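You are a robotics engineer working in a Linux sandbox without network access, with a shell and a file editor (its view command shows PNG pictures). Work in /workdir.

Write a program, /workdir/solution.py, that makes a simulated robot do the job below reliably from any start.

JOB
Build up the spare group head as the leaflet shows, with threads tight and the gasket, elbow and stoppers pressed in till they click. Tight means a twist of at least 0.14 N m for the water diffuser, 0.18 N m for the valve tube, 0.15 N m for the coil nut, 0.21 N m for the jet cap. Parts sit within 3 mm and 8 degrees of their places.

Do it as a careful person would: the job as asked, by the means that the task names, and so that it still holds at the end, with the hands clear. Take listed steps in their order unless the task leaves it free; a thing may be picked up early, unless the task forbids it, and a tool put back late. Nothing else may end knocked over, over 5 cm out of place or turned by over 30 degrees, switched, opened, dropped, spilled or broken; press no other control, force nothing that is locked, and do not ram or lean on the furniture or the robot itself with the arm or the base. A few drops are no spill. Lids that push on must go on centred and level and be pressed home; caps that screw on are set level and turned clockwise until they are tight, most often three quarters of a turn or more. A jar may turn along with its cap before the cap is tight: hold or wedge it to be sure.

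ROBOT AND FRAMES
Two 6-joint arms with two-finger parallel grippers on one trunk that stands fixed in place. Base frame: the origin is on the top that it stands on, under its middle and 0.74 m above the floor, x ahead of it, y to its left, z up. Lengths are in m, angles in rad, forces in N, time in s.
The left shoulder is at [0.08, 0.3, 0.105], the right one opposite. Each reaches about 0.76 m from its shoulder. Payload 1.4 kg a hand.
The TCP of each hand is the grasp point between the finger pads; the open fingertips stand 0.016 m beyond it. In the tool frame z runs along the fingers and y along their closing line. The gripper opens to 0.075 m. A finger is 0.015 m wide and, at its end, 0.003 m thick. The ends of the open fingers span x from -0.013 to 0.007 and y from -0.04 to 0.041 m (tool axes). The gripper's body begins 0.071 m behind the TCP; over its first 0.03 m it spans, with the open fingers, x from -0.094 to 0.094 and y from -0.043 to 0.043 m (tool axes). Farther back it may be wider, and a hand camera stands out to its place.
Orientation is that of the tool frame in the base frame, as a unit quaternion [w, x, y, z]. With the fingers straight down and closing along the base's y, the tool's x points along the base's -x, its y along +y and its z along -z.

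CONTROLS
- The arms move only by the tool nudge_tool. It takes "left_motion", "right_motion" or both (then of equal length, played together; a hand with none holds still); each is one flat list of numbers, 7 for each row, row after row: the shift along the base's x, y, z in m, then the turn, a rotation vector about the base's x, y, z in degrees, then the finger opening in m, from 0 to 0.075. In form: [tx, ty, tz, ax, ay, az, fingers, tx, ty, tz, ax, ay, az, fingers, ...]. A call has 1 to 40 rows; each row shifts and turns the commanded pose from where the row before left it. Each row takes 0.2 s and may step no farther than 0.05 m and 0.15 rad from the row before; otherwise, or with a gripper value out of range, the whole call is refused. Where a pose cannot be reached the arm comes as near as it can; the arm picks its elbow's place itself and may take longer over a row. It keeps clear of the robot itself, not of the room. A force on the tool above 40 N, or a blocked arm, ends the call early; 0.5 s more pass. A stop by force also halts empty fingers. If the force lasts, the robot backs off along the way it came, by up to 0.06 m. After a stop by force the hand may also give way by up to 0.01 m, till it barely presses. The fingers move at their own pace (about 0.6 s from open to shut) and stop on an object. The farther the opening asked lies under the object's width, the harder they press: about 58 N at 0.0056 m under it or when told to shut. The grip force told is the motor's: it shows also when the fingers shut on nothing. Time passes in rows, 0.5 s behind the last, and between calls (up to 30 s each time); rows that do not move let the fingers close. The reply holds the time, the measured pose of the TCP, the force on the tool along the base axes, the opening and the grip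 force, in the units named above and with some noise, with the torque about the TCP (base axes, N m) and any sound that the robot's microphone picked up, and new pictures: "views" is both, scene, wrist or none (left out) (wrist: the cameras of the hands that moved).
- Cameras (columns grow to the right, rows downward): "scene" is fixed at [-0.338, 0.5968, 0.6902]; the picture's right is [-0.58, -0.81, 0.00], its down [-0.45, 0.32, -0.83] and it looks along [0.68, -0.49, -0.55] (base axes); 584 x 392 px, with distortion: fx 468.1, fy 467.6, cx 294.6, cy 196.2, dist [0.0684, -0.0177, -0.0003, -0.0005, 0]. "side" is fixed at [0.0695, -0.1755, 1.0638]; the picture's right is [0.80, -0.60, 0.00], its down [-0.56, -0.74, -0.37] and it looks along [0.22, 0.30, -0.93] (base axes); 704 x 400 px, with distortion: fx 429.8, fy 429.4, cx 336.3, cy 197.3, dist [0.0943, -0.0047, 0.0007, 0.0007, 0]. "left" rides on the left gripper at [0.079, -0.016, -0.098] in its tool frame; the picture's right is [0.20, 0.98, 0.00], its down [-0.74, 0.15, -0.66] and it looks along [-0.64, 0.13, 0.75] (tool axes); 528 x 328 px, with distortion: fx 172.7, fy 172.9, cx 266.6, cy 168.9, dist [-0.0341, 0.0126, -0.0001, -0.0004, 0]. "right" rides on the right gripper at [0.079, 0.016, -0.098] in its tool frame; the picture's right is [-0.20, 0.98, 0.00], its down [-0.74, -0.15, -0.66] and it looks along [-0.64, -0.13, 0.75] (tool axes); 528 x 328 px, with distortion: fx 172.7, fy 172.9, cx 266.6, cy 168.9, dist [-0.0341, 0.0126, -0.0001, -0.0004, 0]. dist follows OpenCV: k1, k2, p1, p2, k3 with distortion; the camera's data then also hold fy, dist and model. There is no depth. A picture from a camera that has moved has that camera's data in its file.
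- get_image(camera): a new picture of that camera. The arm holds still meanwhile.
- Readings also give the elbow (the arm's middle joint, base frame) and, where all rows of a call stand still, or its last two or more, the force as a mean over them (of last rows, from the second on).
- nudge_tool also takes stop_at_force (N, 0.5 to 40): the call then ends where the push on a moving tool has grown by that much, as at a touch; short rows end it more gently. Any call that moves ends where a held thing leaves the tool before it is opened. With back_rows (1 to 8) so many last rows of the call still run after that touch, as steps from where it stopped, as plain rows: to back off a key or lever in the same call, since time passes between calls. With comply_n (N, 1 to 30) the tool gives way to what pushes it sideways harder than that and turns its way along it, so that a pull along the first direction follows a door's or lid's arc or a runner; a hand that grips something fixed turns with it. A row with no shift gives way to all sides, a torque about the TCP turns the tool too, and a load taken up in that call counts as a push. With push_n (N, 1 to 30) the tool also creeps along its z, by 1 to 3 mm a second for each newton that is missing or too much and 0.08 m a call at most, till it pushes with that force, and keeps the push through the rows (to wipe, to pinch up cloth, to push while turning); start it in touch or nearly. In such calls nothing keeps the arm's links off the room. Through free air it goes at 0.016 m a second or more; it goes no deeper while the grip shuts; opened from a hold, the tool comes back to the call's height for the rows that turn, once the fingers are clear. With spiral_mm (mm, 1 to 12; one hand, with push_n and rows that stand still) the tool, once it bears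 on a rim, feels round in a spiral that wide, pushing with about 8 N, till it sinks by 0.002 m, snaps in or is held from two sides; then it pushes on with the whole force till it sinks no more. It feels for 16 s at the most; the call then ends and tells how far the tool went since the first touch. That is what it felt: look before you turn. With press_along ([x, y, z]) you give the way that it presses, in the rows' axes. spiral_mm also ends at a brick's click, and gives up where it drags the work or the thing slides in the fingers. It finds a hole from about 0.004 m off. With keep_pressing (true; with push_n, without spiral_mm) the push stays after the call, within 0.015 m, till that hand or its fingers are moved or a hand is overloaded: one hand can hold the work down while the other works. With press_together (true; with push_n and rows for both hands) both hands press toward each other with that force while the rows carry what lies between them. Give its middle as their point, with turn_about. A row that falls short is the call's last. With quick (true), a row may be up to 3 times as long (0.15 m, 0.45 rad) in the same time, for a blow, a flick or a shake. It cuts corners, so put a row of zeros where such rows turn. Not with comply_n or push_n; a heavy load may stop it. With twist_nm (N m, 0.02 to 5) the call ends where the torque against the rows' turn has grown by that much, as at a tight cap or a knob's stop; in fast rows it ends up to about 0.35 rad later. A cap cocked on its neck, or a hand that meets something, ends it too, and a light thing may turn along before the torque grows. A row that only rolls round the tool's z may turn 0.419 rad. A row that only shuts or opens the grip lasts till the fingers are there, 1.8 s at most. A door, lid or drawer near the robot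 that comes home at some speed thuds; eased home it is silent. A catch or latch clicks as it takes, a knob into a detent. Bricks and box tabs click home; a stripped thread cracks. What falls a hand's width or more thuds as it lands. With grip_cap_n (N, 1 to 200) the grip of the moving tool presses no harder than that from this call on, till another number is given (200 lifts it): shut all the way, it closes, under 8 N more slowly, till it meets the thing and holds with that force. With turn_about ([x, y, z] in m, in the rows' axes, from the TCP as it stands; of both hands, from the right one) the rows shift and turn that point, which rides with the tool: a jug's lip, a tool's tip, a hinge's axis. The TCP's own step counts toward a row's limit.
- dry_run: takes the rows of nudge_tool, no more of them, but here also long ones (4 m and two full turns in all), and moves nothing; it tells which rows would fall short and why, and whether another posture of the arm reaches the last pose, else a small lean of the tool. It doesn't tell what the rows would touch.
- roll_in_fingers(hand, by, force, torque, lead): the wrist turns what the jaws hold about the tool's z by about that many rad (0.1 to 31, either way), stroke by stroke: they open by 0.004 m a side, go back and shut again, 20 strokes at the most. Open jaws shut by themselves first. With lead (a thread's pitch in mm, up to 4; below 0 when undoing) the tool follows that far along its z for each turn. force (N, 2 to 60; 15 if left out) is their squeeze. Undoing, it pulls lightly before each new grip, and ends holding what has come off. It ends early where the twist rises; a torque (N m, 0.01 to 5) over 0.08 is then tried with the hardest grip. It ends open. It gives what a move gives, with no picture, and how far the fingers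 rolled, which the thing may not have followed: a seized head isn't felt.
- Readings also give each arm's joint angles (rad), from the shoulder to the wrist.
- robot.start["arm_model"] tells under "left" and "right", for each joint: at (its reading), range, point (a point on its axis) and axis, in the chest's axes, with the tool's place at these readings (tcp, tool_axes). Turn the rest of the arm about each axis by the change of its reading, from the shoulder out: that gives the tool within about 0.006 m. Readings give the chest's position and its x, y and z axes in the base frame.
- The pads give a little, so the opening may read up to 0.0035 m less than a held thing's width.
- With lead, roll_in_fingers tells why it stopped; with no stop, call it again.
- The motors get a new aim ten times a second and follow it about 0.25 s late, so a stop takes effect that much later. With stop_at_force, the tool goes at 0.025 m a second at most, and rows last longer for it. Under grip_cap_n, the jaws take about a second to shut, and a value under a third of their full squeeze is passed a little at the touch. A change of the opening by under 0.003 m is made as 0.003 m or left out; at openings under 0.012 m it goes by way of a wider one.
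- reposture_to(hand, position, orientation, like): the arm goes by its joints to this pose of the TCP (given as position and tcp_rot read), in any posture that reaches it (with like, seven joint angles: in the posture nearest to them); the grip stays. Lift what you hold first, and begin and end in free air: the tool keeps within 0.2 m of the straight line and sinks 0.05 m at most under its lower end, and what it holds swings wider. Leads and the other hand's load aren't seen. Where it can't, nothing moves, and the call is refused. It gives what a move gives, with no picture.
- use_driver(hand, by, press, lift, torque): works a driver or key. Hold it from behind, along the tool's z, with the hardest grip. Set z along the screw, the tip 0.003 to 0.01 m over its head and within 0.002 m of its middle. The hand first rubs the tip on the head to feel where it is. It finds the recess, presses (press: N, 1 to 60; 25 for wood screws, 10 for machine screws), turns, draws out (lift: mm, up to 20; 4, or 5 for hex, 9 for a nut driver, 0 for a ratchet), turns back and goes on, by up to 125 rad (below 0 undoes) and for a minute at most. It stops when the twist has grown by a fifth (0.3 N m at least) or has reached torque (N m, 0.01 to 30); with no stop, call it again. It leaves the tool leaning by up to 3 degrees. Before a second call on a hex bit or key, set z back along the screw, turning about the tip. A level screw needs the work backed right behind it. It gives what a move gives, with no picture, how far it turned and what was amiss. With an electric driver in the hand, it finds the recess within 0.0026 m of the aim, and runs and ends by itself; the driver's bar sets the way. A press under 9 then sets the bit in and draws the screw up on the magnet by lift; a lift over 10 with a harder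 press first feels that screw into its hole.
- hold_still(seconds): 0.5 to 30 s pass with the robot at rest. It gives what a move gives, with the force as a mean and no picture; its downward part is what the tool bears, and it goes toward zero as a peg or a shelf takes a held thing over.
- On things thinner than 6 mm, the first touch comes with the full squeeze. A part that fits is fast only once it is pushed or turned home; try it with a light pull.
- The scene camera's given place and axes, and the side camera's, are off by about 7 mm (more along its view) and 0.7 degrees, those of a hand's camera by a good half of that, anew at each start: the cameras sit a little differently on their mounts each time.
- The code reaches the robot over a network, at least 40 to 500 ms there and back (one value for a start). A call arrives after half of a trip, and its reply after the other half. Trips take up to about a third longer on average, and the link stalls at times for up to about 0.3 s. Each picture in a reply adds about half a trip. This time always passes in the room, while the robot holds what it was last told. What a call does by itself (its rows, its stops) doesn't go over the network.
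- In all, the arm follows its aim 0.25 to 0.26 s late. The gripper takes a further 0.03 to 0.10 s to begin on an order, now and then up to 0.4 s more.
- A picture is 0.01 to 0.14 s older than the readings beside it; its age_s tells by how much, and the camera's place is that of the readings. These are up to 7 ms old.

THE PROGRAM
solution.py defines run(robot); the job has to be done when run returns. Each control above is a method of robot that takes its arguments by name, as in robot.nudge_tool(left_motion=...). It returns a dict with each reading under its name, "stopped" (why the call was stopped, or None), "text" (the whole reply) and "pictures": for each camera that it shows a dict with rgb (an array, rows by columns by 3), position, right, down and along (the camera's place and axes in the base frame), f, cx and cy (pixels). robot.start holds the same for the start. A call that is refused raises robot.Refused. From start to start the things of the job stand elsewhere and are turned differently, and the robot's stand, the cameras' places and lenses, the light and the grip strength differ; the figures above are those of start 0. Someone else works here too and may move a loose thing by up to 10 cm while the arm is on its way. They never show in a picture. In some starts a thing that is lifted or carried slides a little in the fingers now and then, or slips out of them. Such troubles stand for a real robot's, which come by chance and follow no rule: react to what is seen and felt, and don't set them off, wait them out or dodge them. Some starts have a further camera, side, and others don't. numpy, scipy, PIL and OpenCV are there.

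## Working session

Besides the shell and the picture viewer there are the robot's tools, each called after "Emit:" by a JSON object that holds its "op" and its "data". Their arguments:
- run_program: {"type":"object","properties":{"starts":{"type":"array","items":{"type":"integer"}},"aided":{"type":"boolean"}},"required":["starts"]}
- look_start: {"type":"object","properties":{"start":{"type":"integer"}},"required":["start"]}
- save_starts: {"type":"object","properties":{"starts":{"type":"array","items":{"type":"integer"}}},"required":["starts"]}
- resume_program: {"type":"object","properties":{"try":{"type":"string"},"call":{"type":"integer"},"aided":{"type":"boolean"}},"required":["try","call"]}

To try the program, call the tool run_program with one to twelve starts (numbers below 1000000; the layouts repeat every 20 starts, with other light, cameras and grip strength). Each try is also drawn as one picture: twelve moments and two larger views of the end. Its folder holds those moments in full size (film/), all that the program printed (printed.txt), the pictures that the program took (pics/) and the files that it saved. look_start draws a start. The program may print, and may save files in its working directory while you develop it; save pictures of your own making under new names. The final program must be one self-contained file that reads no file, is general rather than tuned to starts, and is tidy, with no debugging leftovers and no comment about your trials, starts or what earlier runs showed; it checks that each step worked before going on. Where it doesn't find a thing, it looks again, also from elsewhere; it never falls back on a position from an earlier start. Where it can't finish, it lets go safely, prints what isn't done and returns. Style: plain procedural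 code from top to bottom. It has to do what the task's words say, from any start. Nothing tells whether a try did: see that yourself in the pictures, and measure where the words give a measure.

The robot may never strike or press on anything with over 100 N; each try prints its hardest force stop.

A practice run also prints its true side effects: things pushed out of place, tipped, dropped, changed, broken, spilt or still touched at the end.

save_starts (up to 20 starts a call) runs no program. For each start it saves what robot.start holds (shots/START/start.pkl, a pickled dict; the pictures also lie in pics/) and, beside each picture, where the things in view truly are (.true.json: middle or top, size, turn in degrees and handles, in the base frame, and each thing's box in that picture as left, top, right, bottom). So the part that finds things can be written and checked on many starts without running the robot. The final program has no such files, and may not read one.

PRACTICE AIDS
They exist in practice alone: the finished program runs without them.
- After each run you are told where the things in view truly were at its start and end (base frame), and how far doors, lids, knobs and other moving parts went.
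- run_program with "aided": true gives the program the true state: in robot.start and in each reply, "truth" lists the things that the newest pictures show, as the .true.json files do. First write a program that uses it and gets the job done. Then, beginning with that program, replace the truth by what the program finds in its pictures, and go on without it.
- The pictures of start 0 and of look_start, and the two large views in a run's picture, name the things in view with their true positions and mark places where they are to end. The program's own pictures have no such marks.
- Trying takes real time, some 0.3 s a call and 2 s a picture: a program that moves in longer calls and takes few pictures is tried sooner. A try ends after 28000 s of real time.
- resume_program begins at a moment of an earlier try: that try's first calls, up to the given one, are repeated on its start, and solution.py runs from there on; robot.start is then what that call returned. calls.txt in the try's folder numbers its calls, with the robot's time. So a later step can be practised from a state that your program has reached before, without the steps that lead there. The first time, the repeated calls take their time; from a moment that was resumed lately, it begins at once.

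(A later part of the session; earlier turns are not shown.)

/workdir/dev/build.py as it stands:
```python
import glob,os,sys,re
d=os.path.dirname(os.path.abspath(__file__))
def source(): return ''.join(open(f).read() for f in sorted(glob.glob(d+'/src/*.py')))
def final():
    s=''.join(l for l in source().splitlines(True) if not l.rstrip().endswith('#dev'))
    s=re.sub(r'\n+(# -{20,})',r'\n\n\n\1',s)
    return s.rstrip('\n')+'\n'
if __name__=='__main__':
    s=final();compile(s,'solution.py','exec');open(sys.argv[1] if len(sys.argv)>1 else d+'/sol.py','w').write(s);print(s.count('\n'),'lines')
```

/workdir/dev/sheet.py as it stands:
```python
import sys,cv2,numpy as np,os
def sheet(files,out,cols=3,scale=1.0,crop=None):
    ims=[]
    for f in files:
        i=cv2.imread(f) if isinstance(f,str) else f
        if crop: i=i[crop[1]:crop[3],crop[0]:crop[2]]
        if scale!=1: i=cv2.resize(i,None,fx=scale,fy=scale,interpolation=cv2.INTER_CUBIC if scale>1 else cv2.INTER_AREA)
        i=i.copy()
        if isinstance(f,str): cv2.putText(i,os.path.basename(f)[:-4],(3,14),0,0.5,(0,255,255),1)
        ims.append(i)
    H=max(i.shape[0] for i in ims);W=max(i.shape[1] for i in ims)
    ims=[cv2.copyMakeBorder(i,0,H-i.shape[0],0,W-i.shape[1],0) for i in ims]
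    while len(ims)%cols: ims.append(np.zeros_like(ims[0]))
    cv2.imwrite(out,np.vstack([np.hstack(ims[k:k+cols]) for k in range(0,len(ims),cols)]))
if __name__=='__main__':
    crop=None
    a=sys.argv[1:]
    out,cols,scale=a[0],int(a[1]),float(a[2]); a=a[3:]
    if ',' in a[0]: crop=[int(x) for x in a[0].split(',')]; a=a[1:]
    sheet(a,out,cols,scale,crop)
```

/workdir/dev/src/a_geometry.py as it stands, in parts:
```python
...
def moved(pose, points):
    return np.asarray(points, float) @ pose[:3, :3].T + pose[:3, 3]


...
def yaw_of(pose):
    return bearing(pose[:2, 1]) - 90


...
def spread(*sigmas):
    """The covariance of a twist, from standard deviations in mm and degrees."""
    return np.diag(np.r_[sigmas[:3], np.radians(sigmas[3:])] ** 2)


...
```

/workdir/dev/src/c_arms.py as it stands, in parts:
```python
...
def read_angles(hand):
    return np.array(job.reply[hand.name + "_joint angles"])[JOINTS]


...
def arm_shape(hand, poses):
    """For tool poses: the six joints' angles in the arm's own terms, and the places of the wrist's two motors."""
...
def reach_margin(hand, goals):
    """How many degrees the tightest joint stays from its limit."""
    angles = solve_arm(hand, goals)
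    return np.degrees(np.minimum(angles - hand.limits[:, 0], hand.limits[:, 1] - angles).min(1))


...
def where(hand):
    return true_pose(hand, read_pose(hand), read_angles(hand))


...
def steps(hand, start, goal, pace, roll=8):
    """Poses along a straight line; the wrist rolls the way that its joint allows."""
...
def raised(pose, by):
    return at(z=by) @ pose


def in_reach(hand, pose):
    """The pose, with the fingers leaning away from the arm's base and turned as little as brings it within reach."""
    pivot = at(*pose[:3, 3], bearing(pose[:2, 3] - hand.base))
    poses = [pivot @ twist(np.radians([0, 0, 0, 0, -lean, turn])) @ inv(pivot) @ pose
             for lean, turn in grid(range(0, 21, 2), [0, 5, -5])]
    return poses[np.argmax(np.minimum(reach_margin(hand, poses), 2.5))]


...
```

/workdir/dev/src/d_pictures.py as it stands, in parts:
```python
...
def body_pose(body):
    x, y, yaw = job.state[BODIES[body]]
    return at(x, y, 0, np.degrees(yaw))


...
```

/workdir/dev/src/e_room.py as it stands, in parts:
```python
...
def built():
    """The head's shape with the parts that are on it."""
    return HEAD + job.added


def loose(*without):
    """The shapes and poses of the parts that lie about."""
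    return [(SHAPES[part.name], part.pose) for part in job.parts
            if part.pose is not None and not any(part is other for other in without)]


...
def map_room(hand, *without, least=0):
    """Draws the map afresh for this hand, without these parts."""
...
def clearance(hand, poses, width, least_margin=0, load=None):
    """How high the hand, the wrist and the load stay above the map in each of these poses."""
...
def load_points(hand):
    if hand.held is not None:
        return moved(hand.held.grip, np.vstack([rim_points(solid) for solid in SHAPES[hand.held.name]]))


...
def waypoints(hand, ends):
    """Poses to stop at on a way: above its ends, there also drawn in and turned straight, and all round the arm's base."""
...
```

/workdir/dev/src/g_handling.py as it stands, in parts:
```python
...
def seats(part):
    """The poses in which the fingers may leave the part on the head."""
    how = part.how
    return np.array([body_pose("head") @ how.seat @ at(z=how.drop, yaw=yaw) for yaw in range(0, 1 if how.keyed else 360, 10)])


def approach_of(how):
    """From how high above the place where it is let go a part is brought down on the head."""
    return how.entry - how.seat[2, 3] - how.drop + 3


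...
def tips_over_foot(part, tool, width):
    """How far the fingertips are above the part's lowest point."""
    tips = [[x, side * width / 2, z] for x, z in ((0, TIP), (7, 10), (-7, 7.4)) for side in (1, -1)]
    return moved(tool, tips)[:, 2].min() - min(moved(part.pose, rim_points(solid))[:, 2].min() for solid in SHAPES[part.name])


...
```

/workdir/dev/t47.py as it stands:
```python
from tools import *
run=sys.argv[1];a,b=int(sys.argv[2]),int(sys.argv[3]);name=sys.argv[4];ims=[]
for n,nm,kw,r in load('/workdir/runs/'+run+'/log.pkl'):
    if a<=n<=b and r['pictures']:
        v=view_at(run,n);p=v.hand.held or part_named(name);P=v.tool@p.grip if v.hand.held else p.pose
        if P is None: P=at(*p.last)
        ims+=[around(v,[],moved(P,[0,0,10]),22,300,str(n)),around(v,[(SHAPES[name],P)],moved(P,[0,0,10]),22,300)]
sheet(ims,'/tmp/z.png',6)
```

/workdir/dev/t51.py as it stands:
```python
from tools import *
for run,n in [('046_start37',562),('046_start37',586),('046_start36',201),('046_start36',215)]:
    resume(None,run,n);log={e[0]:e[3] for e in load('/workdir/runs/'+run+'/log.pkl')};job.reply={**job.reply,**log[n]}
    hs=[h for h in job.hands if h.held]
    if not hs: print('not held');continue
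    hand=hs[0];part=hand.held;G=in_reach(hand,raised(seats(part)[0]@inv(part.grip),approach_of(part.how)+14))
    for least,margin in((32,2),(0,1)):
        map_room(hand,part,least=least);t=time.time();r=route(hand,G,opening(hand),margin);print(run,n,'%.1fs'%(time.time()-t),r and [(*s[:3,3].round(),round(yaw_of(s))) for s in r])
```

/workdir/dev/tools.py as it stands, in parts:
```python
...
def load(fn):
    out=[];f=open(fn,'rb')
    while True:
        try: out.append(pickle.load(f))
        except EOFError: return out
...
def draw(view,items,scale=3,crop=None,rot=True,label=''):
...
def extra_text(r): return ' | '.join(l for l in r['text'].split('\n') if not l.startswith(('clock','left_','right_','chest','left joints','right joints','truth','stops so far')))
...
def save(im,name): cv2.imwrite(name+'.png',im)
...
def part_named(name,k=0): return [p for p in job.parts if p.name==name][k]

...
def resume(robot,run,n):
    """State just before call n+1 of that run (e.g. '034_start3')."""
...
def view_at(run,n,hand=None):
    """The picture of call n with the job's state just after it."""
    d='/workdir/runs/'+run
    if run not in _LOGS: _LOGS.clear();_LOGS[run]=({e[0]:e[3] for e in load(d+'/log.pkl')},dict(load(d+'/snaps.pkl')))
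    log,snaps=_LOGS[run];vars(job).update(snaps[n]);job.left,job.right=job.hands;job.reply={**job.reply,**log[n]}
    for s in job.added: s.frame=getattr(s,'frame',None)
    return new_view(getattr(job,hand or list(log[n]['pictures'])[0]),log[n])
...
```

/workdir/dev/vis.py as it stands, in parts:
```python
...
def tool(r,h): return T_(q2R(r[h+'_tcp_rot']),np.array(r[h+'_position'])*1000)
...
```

```bash
cd /workdir; awk '/^STEP flow jet/,/^DONE jet strainer/' runs/046_start39/notes.txt | grep -v "  low [0-9]\|obs" | cut -c1-190; ls runs/046_start39/dbg*
```

```text
STEP flow jet 143 clock 297.8 18:13:18
 plan 143 right cost 30.5 lean 60 direct
  pick m0.27 n78 err [-15.4  -3.5  -0.5] yaw -95 tilt 90.0/90
  feel m0.27 n96 err [-15.1  -4.5   2.5] yaw -93 tilt 90.0/90
  gripped 155 10.2 37.2 [-1.1 -2.1  1.2]
  low m0.21 n62 err [-16.3  -3.2   3.1] yaw -87 tilt 89.9/90
  held [ 0. -2.]:0.24 m0.23 n62 err [-15.6  -2.9   3.4] yaw -88 tilt 89.5/90
  held [0. 0.]:0.21 m0.21 n62 err [-9.5 -6.9  4.2] yaw -104 tilt 0.3/3
  held [2. 0.]:0.22 m0.22 n62 err [-9.8 -5.9  3. ] yaw -104 tilt 0.7/4
  over 163 <68.6 -5.4 z55-77 y34 t4>
  held up 165 [-0.8  2.2 17. ] lag 8.1 <68.8 -7.7 z55-78 y34 t3>
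  held up 166 [ 1.8  4.7 14.2] lag 5.4 <68.3 -12.6 z51-75 y34 t8>
  held up 168 [ 1.1  2.2 10.3] lag 5.5 <68.6 -11.3 z47-72 y33 t21>
  held up 169 [-0.3  0.8 10. ] lag 5.1 <68.6 -11.3 z47-73 y33 t29>
  held up 171 [ 1.3 -0.4  9.6] lag 8.6 <66.4 -11.4 z47-73 y32 t35>
  held up 172 [-0.3  5.5  7. ] lag 6.1 <71.5 -14.2 z44-69 y33 t24>
  held up 173 [0.1 4.6 7.3] lag 6.4 <70.2 -13.8 z45-70 y33 t26>
  held up 174 [0.5 4.6 6.8] lag 5.9 <70.7 -14.7 z44-70 y33 t28>
  held up 175 [1.1 4.3 6.7] lag 5.8 <70.7 -14.7 z44-70 y33 t29>
  held up 176 [0.7 4.4 7. ] lag 6.1 <70.7 -14.7 z44-70 y33 t29>
  held up 177 [0.9 4.7 6.4] lag 5.5 <69.8 -15.2 z44-69 y32 t30>
  held up 179 [-3.5  4.2  4.8] lag 7.8 <76.7 -11.1 z43-68 y34 t32>
  held up 180 [4.4 5.3 3.9] lag 7.0 <67.8 -17.6 z41-67 y32 t34>
  open 182 <73.4 -38.7 z8-24 y12 t90>
  hue [0.03]
  insp 1 m0.15 n0 err [-20.7 -36.7  36. ] yaw -84 tilt 0.0/90
  inspect [ 0.08  0.07  0.07  0.15  0.15  0.08  0.06  0.03  0.06  0.08  0.07  0.09  0.04 -0.02] <73.4 -38.7 z8-24 y12 t90>
  hue [0.24]
  insp 2 m0.13 n0 err [-20.4 -36.9  37. ] yaw -84 tilt 0.0/90
  insp 2 m0.13 n0 err [-20.4 -36.9  37. ] yaw -84 tilt 0.0/90
  inspect [ 0.09  0.06  0.08  0.13  0.13  0.09  0.04  0.02  0.02  0.02  0.01  0.02  0.02 -0.02] <73.4 -38.7 z8-24 y12 t90>
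  elsewhere [(array([174., 168.,  14.]), np.float64(0.51)), (array([171., 156.,  31.]), np.float64(0.5))]
DONE flow jet <73.4 -38.7 z8-24 y12 t90>
STEP jet strainer 186 clock 422.6 18:16:32
 plan 186 right cost 2.3 lean 0 direct
  pick m0.38 n56 err [-15.8  -4.   -0.5] yaw -152 tilt 0.0/0
  gripped 197 15.2 24.1 [-1.1 -0.9 -1. ]
  low m0.30 n31 err [-14.7  -5.5  -0.6] yaw -152 tilt 0.1/0
  held [0.5 0. ]:0.42 m0.38 n31 err [-15.2  -5.1  -0.4] yaw -152 tilt 0.5/1
  held [ 0.  -2.5]:0.21 m0.18 n31 err [-7.2 -0.7  6.1] yaw -152 tilt 0.3/1
  held [ 0.  -2.5]:0.27 m0.22 n30 err [-6.7 -0.2  4.1] yaw -152 tilt 0.3/1
  over 205 <66.0 -1.2 z61-84 y151 t1>
  held up 208 [ 0.6  0.8 10.4] lag 5.6 <65.2 -1.7 z55-77 y151 t1>
  held up 211 [ 0.7 -0.3  3.4] lag 6.5 <63.3 -0.5 z48-70 y151 t0>
  held up 212 [ 0.6 -0.2  3.4] lag 6.6 <63.8 -1.3 z48-70 y151 t0>
  held up 213 [ 1.1 -0.4  3.5] lag 6.7 <63.8 -1.3 z48-70 y151 t1>
  held up 214 [ 0.6 -0.6  3.4] lag 6.6 <63.3 -0.5 z48-70 y151 t1>
  open 216 <63.3 -0.5 z48-70 y151 t0>
  hue [0.77]
  insp 1 m0.35 n0 err [-9.   0.9  1. ] yaw -152 tilt 0.0/0
  inspect [0.3  0.33 0.34 0.35 0.32 0.28 0.26 0.24 0.22 0.19 0.18 0.19 0.2  0.18] <63.3 -0.5 z48-70 y151 t0>
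DONE jet strainer <63.3 -0.5 z48-70 y151 t0>
runs/046_start39/dbg_083_water_diffuser.png
runs/046_start39/dbg_109_shower_cup.png
runs/046_start39/dbg_143_blue_gasket.png
runs/046_start39/dbg_186_flow_jet.png
runs/046_start39/dbg_217_jet_strainer.png
runs/046_start39/dbg_257_copper_ring.png
```

```bash
cd /workdir/dev; sed -i 's/22,300/int(os.environ.get("H",22)),300/g' t47.py; H=40 python t47.py 046_start39 144 163 "flow jet"; grep -A12 "gripped 155" ../runs/046_start39/notes.txt | grep obs
```

```text
   obs head m0.22 n675 [ 0.5  0.1  0.5 -0.3 -0.4  0.4] chi 2
   obs head m0.28 n713 [ 0.3  0.4  0.5 -0.2 -0.5  0.4] chi 4
```

View /tmp/z.png

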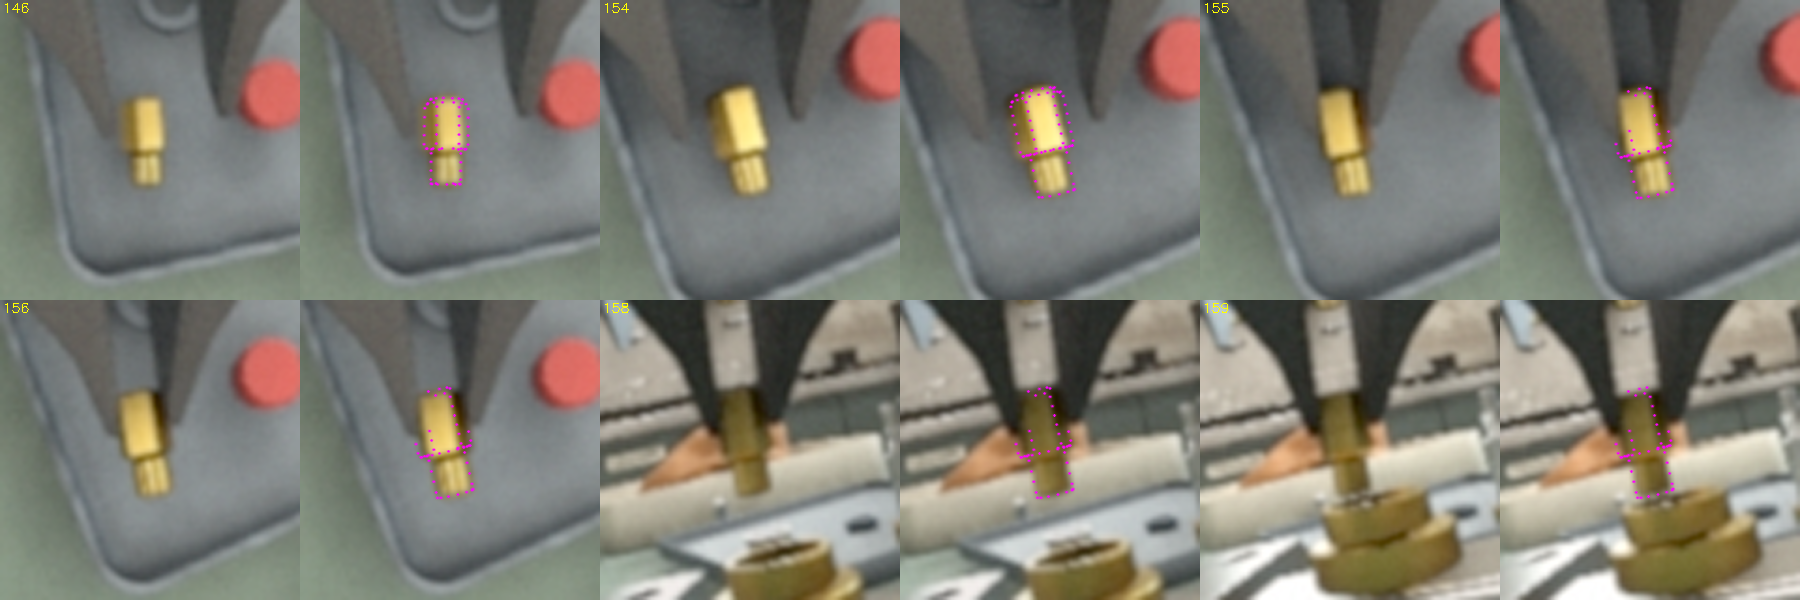

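```bash
cd /workdir/dev; cat > t52.py <<'E'
from tools import *
run='046_start39'
for n in(146,154,155,156,158,159):
    v=view_at(run,n);p=v.hand.held
    H=body_pose('head');c=inv(H)@v.camera;print(n,'cam in head',c[:3,3],'along',c[:3,2],'tool',(inv(H)@v.tool)[:3,3],np.degrees(v.angles).round(), 'grip',None if p is None else p.grip[:3,3], 'tips',tips_over_foot(p or part_named('flow jet'),v.tool,v.width) if n==154 else '')
    if n>156:
        v.blockers=[(SHAPES[p.name],v.tool@p.grip)]+loose()
        d=np.r_[c[:2,2]/norm(c[:2,2]),0]
        for k in range(-12,13,3):
            f=fit([v],built(),H@at(*k*d),spread(1,1,3,.5,.5,.5));print('   %d:%.3f(%.1f)'%(k,f.match,(inv(H)@f.pose)[:3,3]@d),end='')
        print()
        save(draw(v,[(built(),H)],2.2),'/tmp/z')
E
python t52.py
```

```text
146 cam in head [-188.18  319.07  184.53] along [-0.02 -0.23 -0.97] tool [-193.51  296.28   52.77] [ 45.   2. 130.  66. 111. -41.] grip None tips 
154 cam in head [-184.86  316.6   154.51] along [-0.06 -0.21 -0.98] tool [-194.12  297.15   22.44] [ 41.  11. 129.  61. 109. -34.] grip None tips 0.009427089490237961
155 cam in head [-184.48  317.01  154.91] along [-0.06 -0.2  -0.98] tool [-193.89  298.56   22.7 ] [ 41.  11. 130.  61. 109. -34.] grip [17.46  0.12 19.47] tips 
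156 cam in head [-184.21  316.67  184.28] along [-0.05 -0.2  -0.98] tool [-193.1   297.57   52.13] [ 41.   7. 126.  69. 109. -34.] grip [17.46  0.12 19.47] tips 
158 cam in head [ 31.23 136.24  82.66] along [ 0.2  -0.97  0.15] tool [59.64  6.   94.6 ] [ 76.  -0. 129. -11.  87.   1.] grip [17.46  0.12 19.47] tips 
   -12:0.160(-13.2)   -9:0.165(-9.7)   -6:0.228(-6.9)   -3:0.202(-3.4)   0:0.222(0.6)   3:0.255(3.7)   6:0.260(5.8)   9:0.220(9.6)   12:0.201(12.0)
159 cam in head [ 33.58 136.35  69.66] along [ 0.19 -0.97  0.16] tool [61.29  6.12 83.43] [ 76.   1. 132. -16.  87.   2.] grip [17.46  0.12 19.47] tips 
   -12:0.230(-12.4)   -9:0.285(-9.4)   -6:0.293(-6.7)   -3:0.265(-3.7)   0:0.295(0.2)   3:0.273(2.4)   6:0.264(5.7)   9:0.211(9.2)   12:0.200(12.3)
```

View /tmp/z.png

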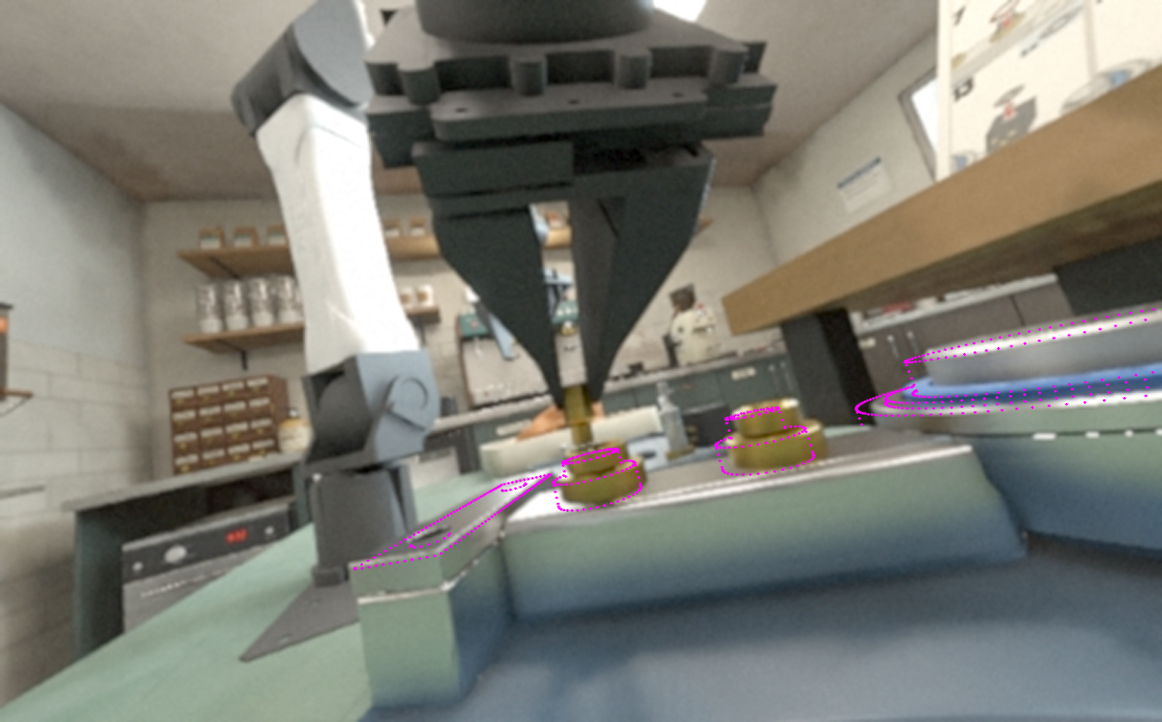

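```bash
cd /workdir/dev; grep -l "leant" ../runs/*/notes.txt; cat > t53.py <<'E'
from tools import *
run='046_start36';log={e[0]:e[3] for e in load('/workdir/runs/'+run+'/log.pkl')}
for n in(226,227,228,231,243,244):
    resume(None,run,n);job.reply={**job.reply,**log[n]};h=job.right;W=where(h)
    a,m=arm_shape(h,W[None]);print(n,W[:3,3],'yaw',round(yaw_of(W)),'z',W[:3,2],'ang',np.degrees(read_angles(h)).round(),'elbow',job.reply['right_elbow'],'motors',m[0].ravel(),'centre',moved(W,h.wrist),'cam',(W@h.camera)[:3,3],extra_text(log[n])[-30:])
print(h.links,h.wrist,h.pivots)
E
python t53.py; ls ../runs/046_start36/film | head -20; cat >> t51.py <<'E'
run,n='046_start37',586
resume(None,run,n);log={e[0]:e[3] for e in load('/workdir/runs/'+run+'/log.pkl')};job.reply={**job.reply,**log[n]}
hand=job.left;part=hand.held;G=in_reach(hand,raised(seats(part)[0]@inv(part.grip),approach_of(part.how)+14));map_room(hand,part);L=load_points(hand)
print(G[:3,3],yaw_of(G),reach_margin(hand,G),clearance(hand,G[None],35,1,L))
for S in waypoints(hand,[G])[72:]:
    P=np.array(steps(hand,G,S,8));print(S[:3,3].round(),round(yaw_of(S)),reach_margin(hand,S).round(),reach_margin(hand,P).min().round(),clearance(hand,P,35,1,L).min().round())
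E
python t51.py | tail -28
```

```text
../runs/034_start0/notes.txt
../runs/034_start2/notes.txt
../runs/039_start0/notes.txt
../runs/040_start0/notes.txt
../runs/046_start36/notes.txt
226 [ 159.69 -164.55   27.45] yaw 57 z [-0.31 -0.48 -0.82] ang [ 56.  25. 112.  76.  92.   1.] elbow [0.134, -0.19, 0.344] motors [255.77 -19.59 198.94 250.21 -27.54 115.38] centre [231.46 -54.4  138.33] cam [ 142.45 -161.24  157.15] 
227 [ 159.96 -163.49   24.36] yaw 57 z [-0.31 -0.48 -0.82] ang [ 56.  26. 112.  76.  92.   1.] elbow [0.135, -0.1879, 0.3432] motors [256.   -18.5  195.85 250.45 -26.46 112.29] centre [231.73 -53.34 135.24] cam [ 142.73 -160.18  154.06] 
228 [ 161.25 -163.05   21.55] yaw 57 z [-0.31 -0.48 -0.82] ang [ 56.  26. 112.  75.  92.   1.] elbow [0.136, -0.187, 0.342] motors [256.97 -18.62 193.69 251.59 -26.31 110.09] centre [232.75 -53.22 132.92] cam [ 143.46 -159.92  151.18]  leant on something, up to 4 N
231 [ 160.32 -162.19   19.26] yaw 56 z [-0.31 -0.47 -0.83] ang [ 56.  26. 113.  74.  91.   1.] elbow [0.136, -0.187, 0.342] motors [256.3  -19.75 192.9  251.33 -26.84 109.22] centre [232.37 -53.91 131.77] cam [ 142.49 -160.3   148.9 ] leant on something, up to 13 N
243 [ 155.36 -160.4    45.3 ] yaw 58 z [-0.31 -0.49 -0.82] ang [ 58.  23. 110.  80.  91.   1.] elbow [0.127, -0.1941, 0.347] motors [248.75 -12.5  215.76 243.15 -21.02 132.26] centre [225.24 -48.29 155.41] cam [ 139.12 -157.31  175.13]  leant on something, up to 9 N
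244 [188.86  82.78 102.95] yaw 70 z [ 0.29  0.77 -0.57] ang [ 73.  -5. 129.  -1.  93.   4.] elbow [0.0588, -0.3031, 0.368] motors [130.24 -79.15 276.1  155.57   0.52 266.73] centre [148.65 -21.23 233.88] cam [128.57 -33.15  95.51] 
[264.05 252.23  74.01] [ -44.03    0.04 -166.25] [[  60.1 -299.8   64.3]
 [  80.1 -299.6  105.2]
 [ 103.6 -299.4  368.2]
 [ 355.8 -297.6  365.1]
 [ 393.8 -297.3  290.3]
 [ 353.6 -297.5  255.8]]
00_0s.png
01_38s.png
02_119s.png
03_173s.png
04_272s.png
05_383s.png
06_588s.png
07_806s.png
08_993s.png
09_1170s.png
10_1438s.png
11_1626s.png
[236.65 -13.63 171.19] -177.00244280757346 [5.32] [82.]
[237. -14. 183.] -177 [2.] 2.0 88.0
[237. -14. 183.] -177 [-8.] -8.0 79.0
[237. -14. 183.] -61 [6.] -14.0 74.0
[237. -14. 196.] -177 [-1.] -1.0 88.0
[237. -14. 196.] -177 [-12.] -12.0 87.0
[237. -14. 196.] -61 [3.] -16.0 79.0
[237. -14. 221.] -177 [-7.] -7.0 89.0
[237. -14. 221.] -177 [-19.] -19.0 89.0
[237. -14. 221.] -61 [-5.] -20.0 83.0
[237. -14. 251.] -177 [-15.] -15.0 89.0
[237. -14. 251.] -177 [-31.] -31.0 89.0
[237. -14. 251.] -61 [-17.] -30.0 84.0
[237. -14. 291.] -177 [-30.] -30.0 90.0
[237. -14. 291.] -177 [-45.] -45.0 89.0
[237. -14. 291.] -61 [-31.] -39.0 85.0
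[217.  21. 181.] -177 [4.] 4.0 -113.0
[217.  21. 181.] -177 [-5.] -5.0 16.0
[217.  21. 181.] -61 [9.] -11.0 25.0
[217.  21. 211.] -177 [-3.] -3.0 -91.0
[217.  21. 211.] -177 [-13.] -13.0 27.0
[217.  21. 211.] -61 [1.] -15.0 32.0
[192.  65. 196.] -177 [-1.] -1.0 -245.0
[192.  65. 196.] -177 [-8.] -8.0 17.0
[192.  65. 196.] -61 [6.] -10.0 25.0
[192.  65. 241.] -177 [-11.] -11.0 -200.0
[192.  65. 241.] -177 [-19.] -19.0 27.0
[192.  65. 241.] -61 [-5.] -16.0 30.0
```

```bash
cd /workdir; wc -l dev/src/*; ls runs | tail -20; nproc
```

```text
   192 dev/src/a_geometry.py
    90 dev/src/b_things.py
   256 dev/src/c_arms.py
   286 dev/src/d_pictures.py
   177 dev/src/e_room.py
   173 dev/src/f_survey.py
   268 dev/src/f_tracing.py
   537 dev/src/g_handling.py
   133 dev/src/h_job.py
  2112 total
038_start8
038_start9
039_start0
040_start0
041_start0
042_start0
043_start0
044_start0
045_start10
045_start11
045_start12
045_start13
045_start14
045_start6
046_start35
046_start36
046_start37
046_start38
046_start39
046_start43
2
```

```bash
cd /workdir; cat dev/src/a_geometry.py dev/src/b_things.py
```

```text
"""Builds up the spare group head with two arms.

Lengths are in mm and angles in degrees, except in twists (mm, rad) and in the
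calls to the robot. Poses are 4 x 4 matrices.
"""
import functools
import itertools
from types import SimpleNamespace

import cv2
import numpy as np
from numpy.linalg import inv, norm
from scipy.optimize import linear_sum_assignment
from scipy.sparse.csgraph import dijkstra
from scipy.spatial.transform import Rotation

job = SimpleNamespace()


class Trouble(Exception):
    """A step did not work."""


# ---------------------------------------------------------------- geometry

def rotation(vector):
    return cv2.Rodrigues(np.array(vector, float))[0]


def frame(axes, place):
    pose = np.eye(4)
    pose[:3, :3], pose[:3, 3] = axes, place
    return pose


def at(x=0, y=0, z=0, yaw=0):
    return frame(rotation([0, 0, np.radians(yaw)]), [x, y, z])


def twist(six):
    return frame(rotation(six[3:]), six[:3])


def untwist(pose):
    return np.r_[pose[:3, 3], Rotation.from_matrix(pose[:3, :3]).as_rotvec()]


def carry_twist(pose):
    """The matrix that takes a twist in the pose's frame to the outer frame."""
    axes = pose[:3, :3]
    return np.block([[axes, np.cross(pose[:3, 3], axes.T).T], [np.zeros((3, 3)), axes]])


def moved(pose, points):
    return np.asarray(points, float) @ pose[:3, :3].T + pose[:3, 3]


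def wrap(angle, period=360):
    return (angle + period / 2) % period - period / 2


def bearing(vector):
    return np.degrees(np.arctan2(vector[1], vector[0]))


def yaw_of(pose):
    return bearing(pose[:2, 1]) - 90


def tilt_of(pose):
    return np.degrees(np.arccos(np.clip(pose[2, 2], -1, 1)))


def posture(place, heading, lean=0):
    """A tool pose: fingers down, camera looking along heading, tips leaning that way."""
    return at(*place, heading) @ twist([0, 0, 0, 0, np.radians(180 - lean), 0])


def spread(*sigmas):
    """The covariance of a twist, from standard deviations in mm and degrees."""
    return np.diag(np.r_[sigmas[:3], np.radians(sigmas[3:])] ** 2)


def grid(*axes):
    return np.array(list(itertools.product(*axes)), float)


# ---------------------------------------------------------------- solids
# A shape is a list of solids, each upright in its own frame. "edges" names those that are looked for in pictures:
# top, bottom, sides and the rim of the hole.

def disc(radius, low, high, edges="tbs", hole=0, x=0, y=0):
    return SimpleNamespace(middle=np.array([x, y], float), radius=radius, corners=None,
                           low=low, high=high, edges=edges, hole=hole, frame=None)


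def spout(radius, start, end, z):
    """A round pipe along y."""
    solid = disc(radius, start, end, "ts")
    solid.frame = at(z=z) @ twist([0, 0, 0, -np.pi / 2, 0, 0])
    return solid


def into_solid(solid, points):
    return points if solid.frame is None else moved(inv(solid.frame), points)


def out_of_solid(solid, points):
    return points if solid.frame is None else moved(solid.frame, points)


def prism(corners, low, high, edges="tbs", hole=0):
    corners = np.array(corners, float)
    middle = corners.mean(0)
    return SimpleNamespace(middle=middle, radius=norm(corners - middle, axis=1).max(), corners=corners,
                           low=low, high=high, edges=edges, hole=hole, frame=None)


def box(x0, x1, y0, y1, low, high, edges="tbs", hole=0):
    return prism([[x0, y0], [x1, y0], [x1, y1], [x0, y1]], low, high, edges, hole)


def hexagon(flats, low, high, edges="tbs"):
    angle = np.radians(30 + 60 * np.arange(6))
    return prism(flats / 3 ** 0.5 * np.c_[np.cos(angle), np.sin(angle)], low, high, edges)


def circle(middle, radius, z, step):
    """Points on a level circle, each with its direction along the circle."""
    angle = np.linspace(0, 2 * np.pi, max(8, round(2 * np.pi * radius / step)), endpoint=False)
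    cos, sin = np.cos(angle), np.sin(angle)
    return np.c_[middle[0] + radius * cos, middle[1] + radius * sin, z + 0 * cos, -sin, cos, 0 * cos]


def line(start, end, step):
    start, span = np.array(start, float), np.subtract(end, start)
    count = max(1, round(norm(span) / step))
    share = (np.arange(count)[:, None] + 0.5) / count
    return np.c_[start + share * span, np.tile(span / norm(span), (count, 1))]


def solid_edges(solid, eye, step):
    pieces, corners, eye = [], solid.corners, into_solid(solid, eye)
    for letter, z in (("t", solid.high), ("b", solid.low)):
        if letter in solid.edges and corners is None:
            pieces.append(circle(solid.middle, solid.radius, z, step))
        elif letter in solid.edges:
            pieces += [line([*a, z], [*b, z], step) for a, b in zip(np.roll(corners, 1, 0), corners)]
    if "s" in solid.edges:
        if corners is None:
            away = eye[:2] - solid.middle
            angle = np.radians(bearing(away)) + np.array([1, -1]) * np.arccos(min(1, solid.radius / norm(away)))
            corners = solid.middle + solid.radius * np.c_[np.cos(angle), np.sin(angle)]
        pieces += [line([*corner, solid.low], [*corner, solid.high], step) for corner in corners]
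    if "h" in solid.edges:
        pieces.append(circle(solid.middle, solid.hole, solid.high, step))
    if solid.frame is not None:
        pieces = [np.c_[moved(solid.frame, piece[:, :3]), piece[:, 3:] @ solid.frame[:3, :3].T] for piece in pieces]
    return pieces


def round_span(start, rays, radius):
    square, lead = (rays ** 2).sum(1) + 1e-12, rays @ start
    room = lead ** 2 - square * (start @ start - radius ** 2)
    root = np.sqrt(np.maximum(room, 0))
    return np.where(room > 0, (-lead - root) / square, np.inf), np.where(room > 0, (root - lead) / square, -np.inf)


def hidden(shape, viewpoint, points, grow=-0.2):
    """Which of the points the shape hides from the viewpoint."""
    result = np.zeros(len(points), bool)
    for solid in shape:
        eye = into_solid(solid, viewpoint)
        rays = into_solid(solid, points) - eye + 1e-9
        low, high = (solid.low - grow - eye[2]) / rays[:, 2], (solid.high + grow - eye[2]) / rays[:, 2]
        enter, leave = np.maximum(np.minimum(low, high), 0), np.maximum(low, high)
        if solid.corners is None:
            first, last = round_span(eye[:2] - solid.middle, rays[:, :2], solid.radius + grow)
        else:
            sides = solid.corners - np.roll(solid.corners, 1, 0)
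            normals = np.c_[sides[:, 1], -sides[:, 0]] / norm(sides, axis=1)[:, None]
            speed = rays[:, :2] @ normals.T + 1e-12
            meet = (((solid.corners - eye[:2]) * normals).sum(1) + grow) / speed
            first, last = np.where(speed < 0, meet, -np.inf).max(1), np.where(speed > 0, meet, np.inf).min(1)
        enter, leave = np.maximum(enter, first), np.minimum(leave, last)
        if solid.hole:
            first, last = round_span(eye[:2] - solid.middle, rays[:, :2], solid.hole - grow)
            enter = np.where((first <= enter) & (enter < last), last, enter)
        result |= (enter < leave) & (enter < 1)
    return result


# ---------------------------------------------------------------- the things

FINGER_EDGES = [([6.81, 3.54, 8.71], [7.24, 7.61, -15.58]), ([7.24, 7.61, -15.58], [7.25, 22.5, -51.9]),
                ([-6.63, -0.51, 7.3], [-46.63, 2.01, -36.04])]
FINGER_HULLS = [[[7, 0, 10], [7, 3.3, 10], [0, 0, 15], [-7, -0.5, 7.4], [-7, 3, 7.4], [7, 7.6, -16], [7, 0, -16]],
                [[7, 0, -16], [7, 7.6, -16], [-7, -0.5, 7.4], [-7, 3, 7.4], [7, 27, -62], [7, 28, -75], [7, 0, -75],
                 [-47, 1, -36], [-89, 2, -67], [-59, 24, -67]]]
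GRIPPER_HULL = grid([-93, 9], [-62, 62], [-65, -145])
TIP = 15


def rounded_box(half_x, half_y, corner):
    angles = np.radians([0, 45, 90])
    quarter = np.c_[half_x - corner + corner * np.cos(angles), half_y - corner + corner * np.sin(angles)]
    return np.vstack([quarter, quarter[::-1] * [-1, 1], -quarter, quarter[::-1] * [1, -1]])


BOWL, VALVE, JET, BLOCK = -72.3, 7.7, 64.2, 109.8
FLOOR = 6
ROBOT = [disc(55, 0, 500, "", 0, 10), disc(48, 0, 160, "", 0, 60, 300), disc(48, 0, 160, "", 0, 60, -300)]
PARKED = [disc(95, 0, 400, "")]
TRAY, TAPER = [prism(rounded_box(95.5, 116.1, 10), 0, 15, "")], 4.5
RIM = [box(-95, 95, y - 1, y + 1, FLOOR, 14, "") for y in (-114.5, 114.5)] + [
    box(x - 1, x + 1, -115, 115, FLOOR, 14, "") for x in (-94, 94)]
HEAD = [box(-125, 125, -58, 58, 0, 8.7), disc(45.7, 41, 47.5, "tsh", 37, BOWL), disc(44, 9, 41, "", 0, BOWL),
        box(-30, 96.6, -20, 20, 9, 40, ""), box(96.6, 122.8, -48.5, 48.5, 9, 43.9, "t"),
        disc(5.5, 43.8, 43.9, "t", 0, BLOCK, 32.5), disc(5.5, 43.8, 43.9, "t", 0, BLOCK, -32.5),
        disc(25.1, 41, 44.4, "t", 0, BOWL), disc(3.5, 44.4, 54.3, "ts", 0, BOWL),
        disc(13.8, 40, 48.3, "tbs", 0, VALVE), disc(8.3, 48.3, 56, "tsh", 6.5, VALVE),
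        disc(14.8, 40, 48.3, "tbs", 0, JET), disc(10.1, 48.3, 54, "tsh", 9.1, JET)]
SHAPES = {
    "water diffuser": [disc(14.6, 0, 12, "tbsh", 4.4)],
    "shower cup": [disc(27.8, 1.5, 20, "ts"), disc(30, 0, 1.5, "b")],
    "blue gasket": [disc(36.5, 0, 8, "tbh", 29)],
    "flow jet": [hexagon(10.1, 9, 20.8), disc(3.9, 0, 9, "bs"), hexagon(8.3, 20.8, 22, "t")],
    "jet strainer": [disc(7.8, 0, 22)],
    "copper ring": [disc(14.9, 0, 2, "tbh", 11.7)],
    "jet cap": [hexagon(29.2, 0, 22, "bs"), disc(12.8, 22, 26.2, "t"), disc(10.2, 0, 0.1, "b")],
    "valve seal": [disc(14.1, 0, 3, "tbh", 9.9)],
    "valve plunger": [disc(5.4, 0, 28)],
    "valve tube": [hexagon(25.4, 0, 10), disc(7.9, 10, 44.3, "ts"), disc(4.9, 44.3, 56, ""), disc(4.1, 56, 69, "ts")],
    "solenoid coil": [box(-17, 17, -17.8, 17.8, 0, 36, "tbsh", 8.3), box(-3, 3, -28.2, -18, 9, 10, "t"),
                      box(4.8, 11.4, -28.2, -18, 19.5, 20.5, "t"), box(-11.4, -4.8, -28.2, -18, 19.5, 20.5, "t")],
    "coil washer": [disc(11.9, 0, 2, "tbh", 5.6)],
    "coil nut": [disc(12.1, 0, 10, "tbsh", 5.3)],
    "drain elbow": [disc(6.5, 17.3, 21, "t"), disc(8.5, 9.6, 17.3, "bs"), disc(8.5, 0, 9.1, "bs"), spout(3.6, 7, 22, 14.5)],
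    "red stopper": [disc(8.4, 7, 20), disc(4.7, 0, 7, "bs")]}
PLAIN, BRASS = (-0.11, 0.07), (-0.23, -0.42)
TINTS = {"water diffuser": BRASS, "flow jet": BRASS, "valve tube": BRASS, "coil nut": BRASS,
         "blue gasket": (0.2, 0.37), "copper ring": (-0.35, -0.08), "red stopper": (-0.74, 0.03), "jet cap": (-0.17, 0)}
PEG_TOP = 18
TOP_HEAVY = ["flow jet", "jet cap", "red stopper"]


def step(name, x, y, z, entry, slack, width, hold, depth, turn=0, squeeze=40, keyed=False, torque=0, turns=3,
         press=None, aside=0, drop=0, collar=False, snug=False, spare=0.26, yaw=0, jiggle=0):
    """A step of the leaflet.

    The part ends with its foot at x, y, z on the head. It first meets the head at the height entry. The fingers bring
    it to drop above its end, and may let it go slack above that, or jiggle higher still if jiggling does not lower it.
    They take it where it is width wide, hold above its foot, aside from its axis and depth behind their tips, at any
    heading or at multiples of turn.
    A keyed part has a set heading, yaw. A thread is turned to its torque and spare more. A push fit is pressed with the
    fingertips press apart; it clicks unless it is merely snug. A collar lies round a boss on a base of its own width."""
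    return SimpleNamespace(name=name, seat=at(x, y, z, yaw), entry=entry, slack=slack, width=width, hold=hold, depth=depth,
                           turn=turn, squeeze=squeeze, keyed=keyed, torque=torque, thread=360 * turns, press=press,
                           aside=aside, drop=drop, collar=collar, snug=snug, spare=spare, jiggle=jiggle)


LEAFLET = [
    step("water diffuser", BOWL, 0, 44.4, 54.5, 3, 29.2, 7, 4.5, torque=0.14, drop=3.75),
    step("shower cup", BOWL, 0, 40, 56.5, 3, 56, 13, 6, squeeze=9),
    step("blue gasket", BOWL, 0, 41, 60, 2.5, 7.5, 6.5, 1.5, squeeze=9, press=62, aside=32.8, drop=15.5),
    step("flow jet", JET, 0, 40, 54, 1.7, 10.3, 18.5, 3.5, turn=60, jiggle=2.8),
    step("jet strainer", JET, 0, 48, 62, 2.3, 15.6, 17, 5, squeeze=25, jiggle=1.7),
    step("copper ring", JET, 0, 48.3, 70, 9, 29.8, 1, 3.5, squeeze=25, collar=True),
    step("jet cap", JET, 0, 50.3, 70, 3, 29, 13, 8, turn=60, torque=0.21, drop=3.75),
    step("valve seal", VALVE, 0, 48.3, 56, 3.2, 28.2, 1.5, 3.5, squeeze=60, collar=True, snug=True, press=21.5),
    step("valve plunger", VALVE, 0, 48, 56, 2, 10.8, 23, 6, jiggle=2.5),
    step("valve tube", VALVE, 0, 51, 76, 3, 25, 6, 4, turn=60, torque=0.18, drop=3.75),
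    # Tightening the nut takes the coil along clockwise, so it is set a little the other way.
    step("solenoid coil", VALVE, 0, 61, 120, 5, 35, 29, 8, turn=90, keyed=True, yaw=5.3),
    step("coil washer", VALVE, 0, 97, 120, 4, 23.8, 1, 3.5, drop=3),
    step("coil nut", VALVE, 0, 98.3, 120, 3, 24.2, 7.5, 4, torque=0.15, turns=6, drop=9, spare=0.1),
    step("drain elbow", VALVE, 0, 110, 120, 5, 16.4, 14.5, 7, turn=180, squeeze=60, keyed=True, press=0),
    step("red stopper", BLOCK, 32.5, 37, 44, 3.8, 16.8, 16.5, 5, squeeze=60, press=0, jiggle=1.7),
    step("red stopper", BLOCK, -32.5, 37, 44, 3.8, 16.8, 16.5, 5, squeeze=60, press=0, jiggle=1.7)]
BY_SIZE = [["blue gasket", "shower cup", "solenoid coil"],
           ["valve seal", "water diffuser", "coil washer", "coil nut", "copper ring", "red stopper", "valve tube"],
           ["jet cap", "jet strainer", "drain elbow"], ["valve plunger", "flow jet"]]
```

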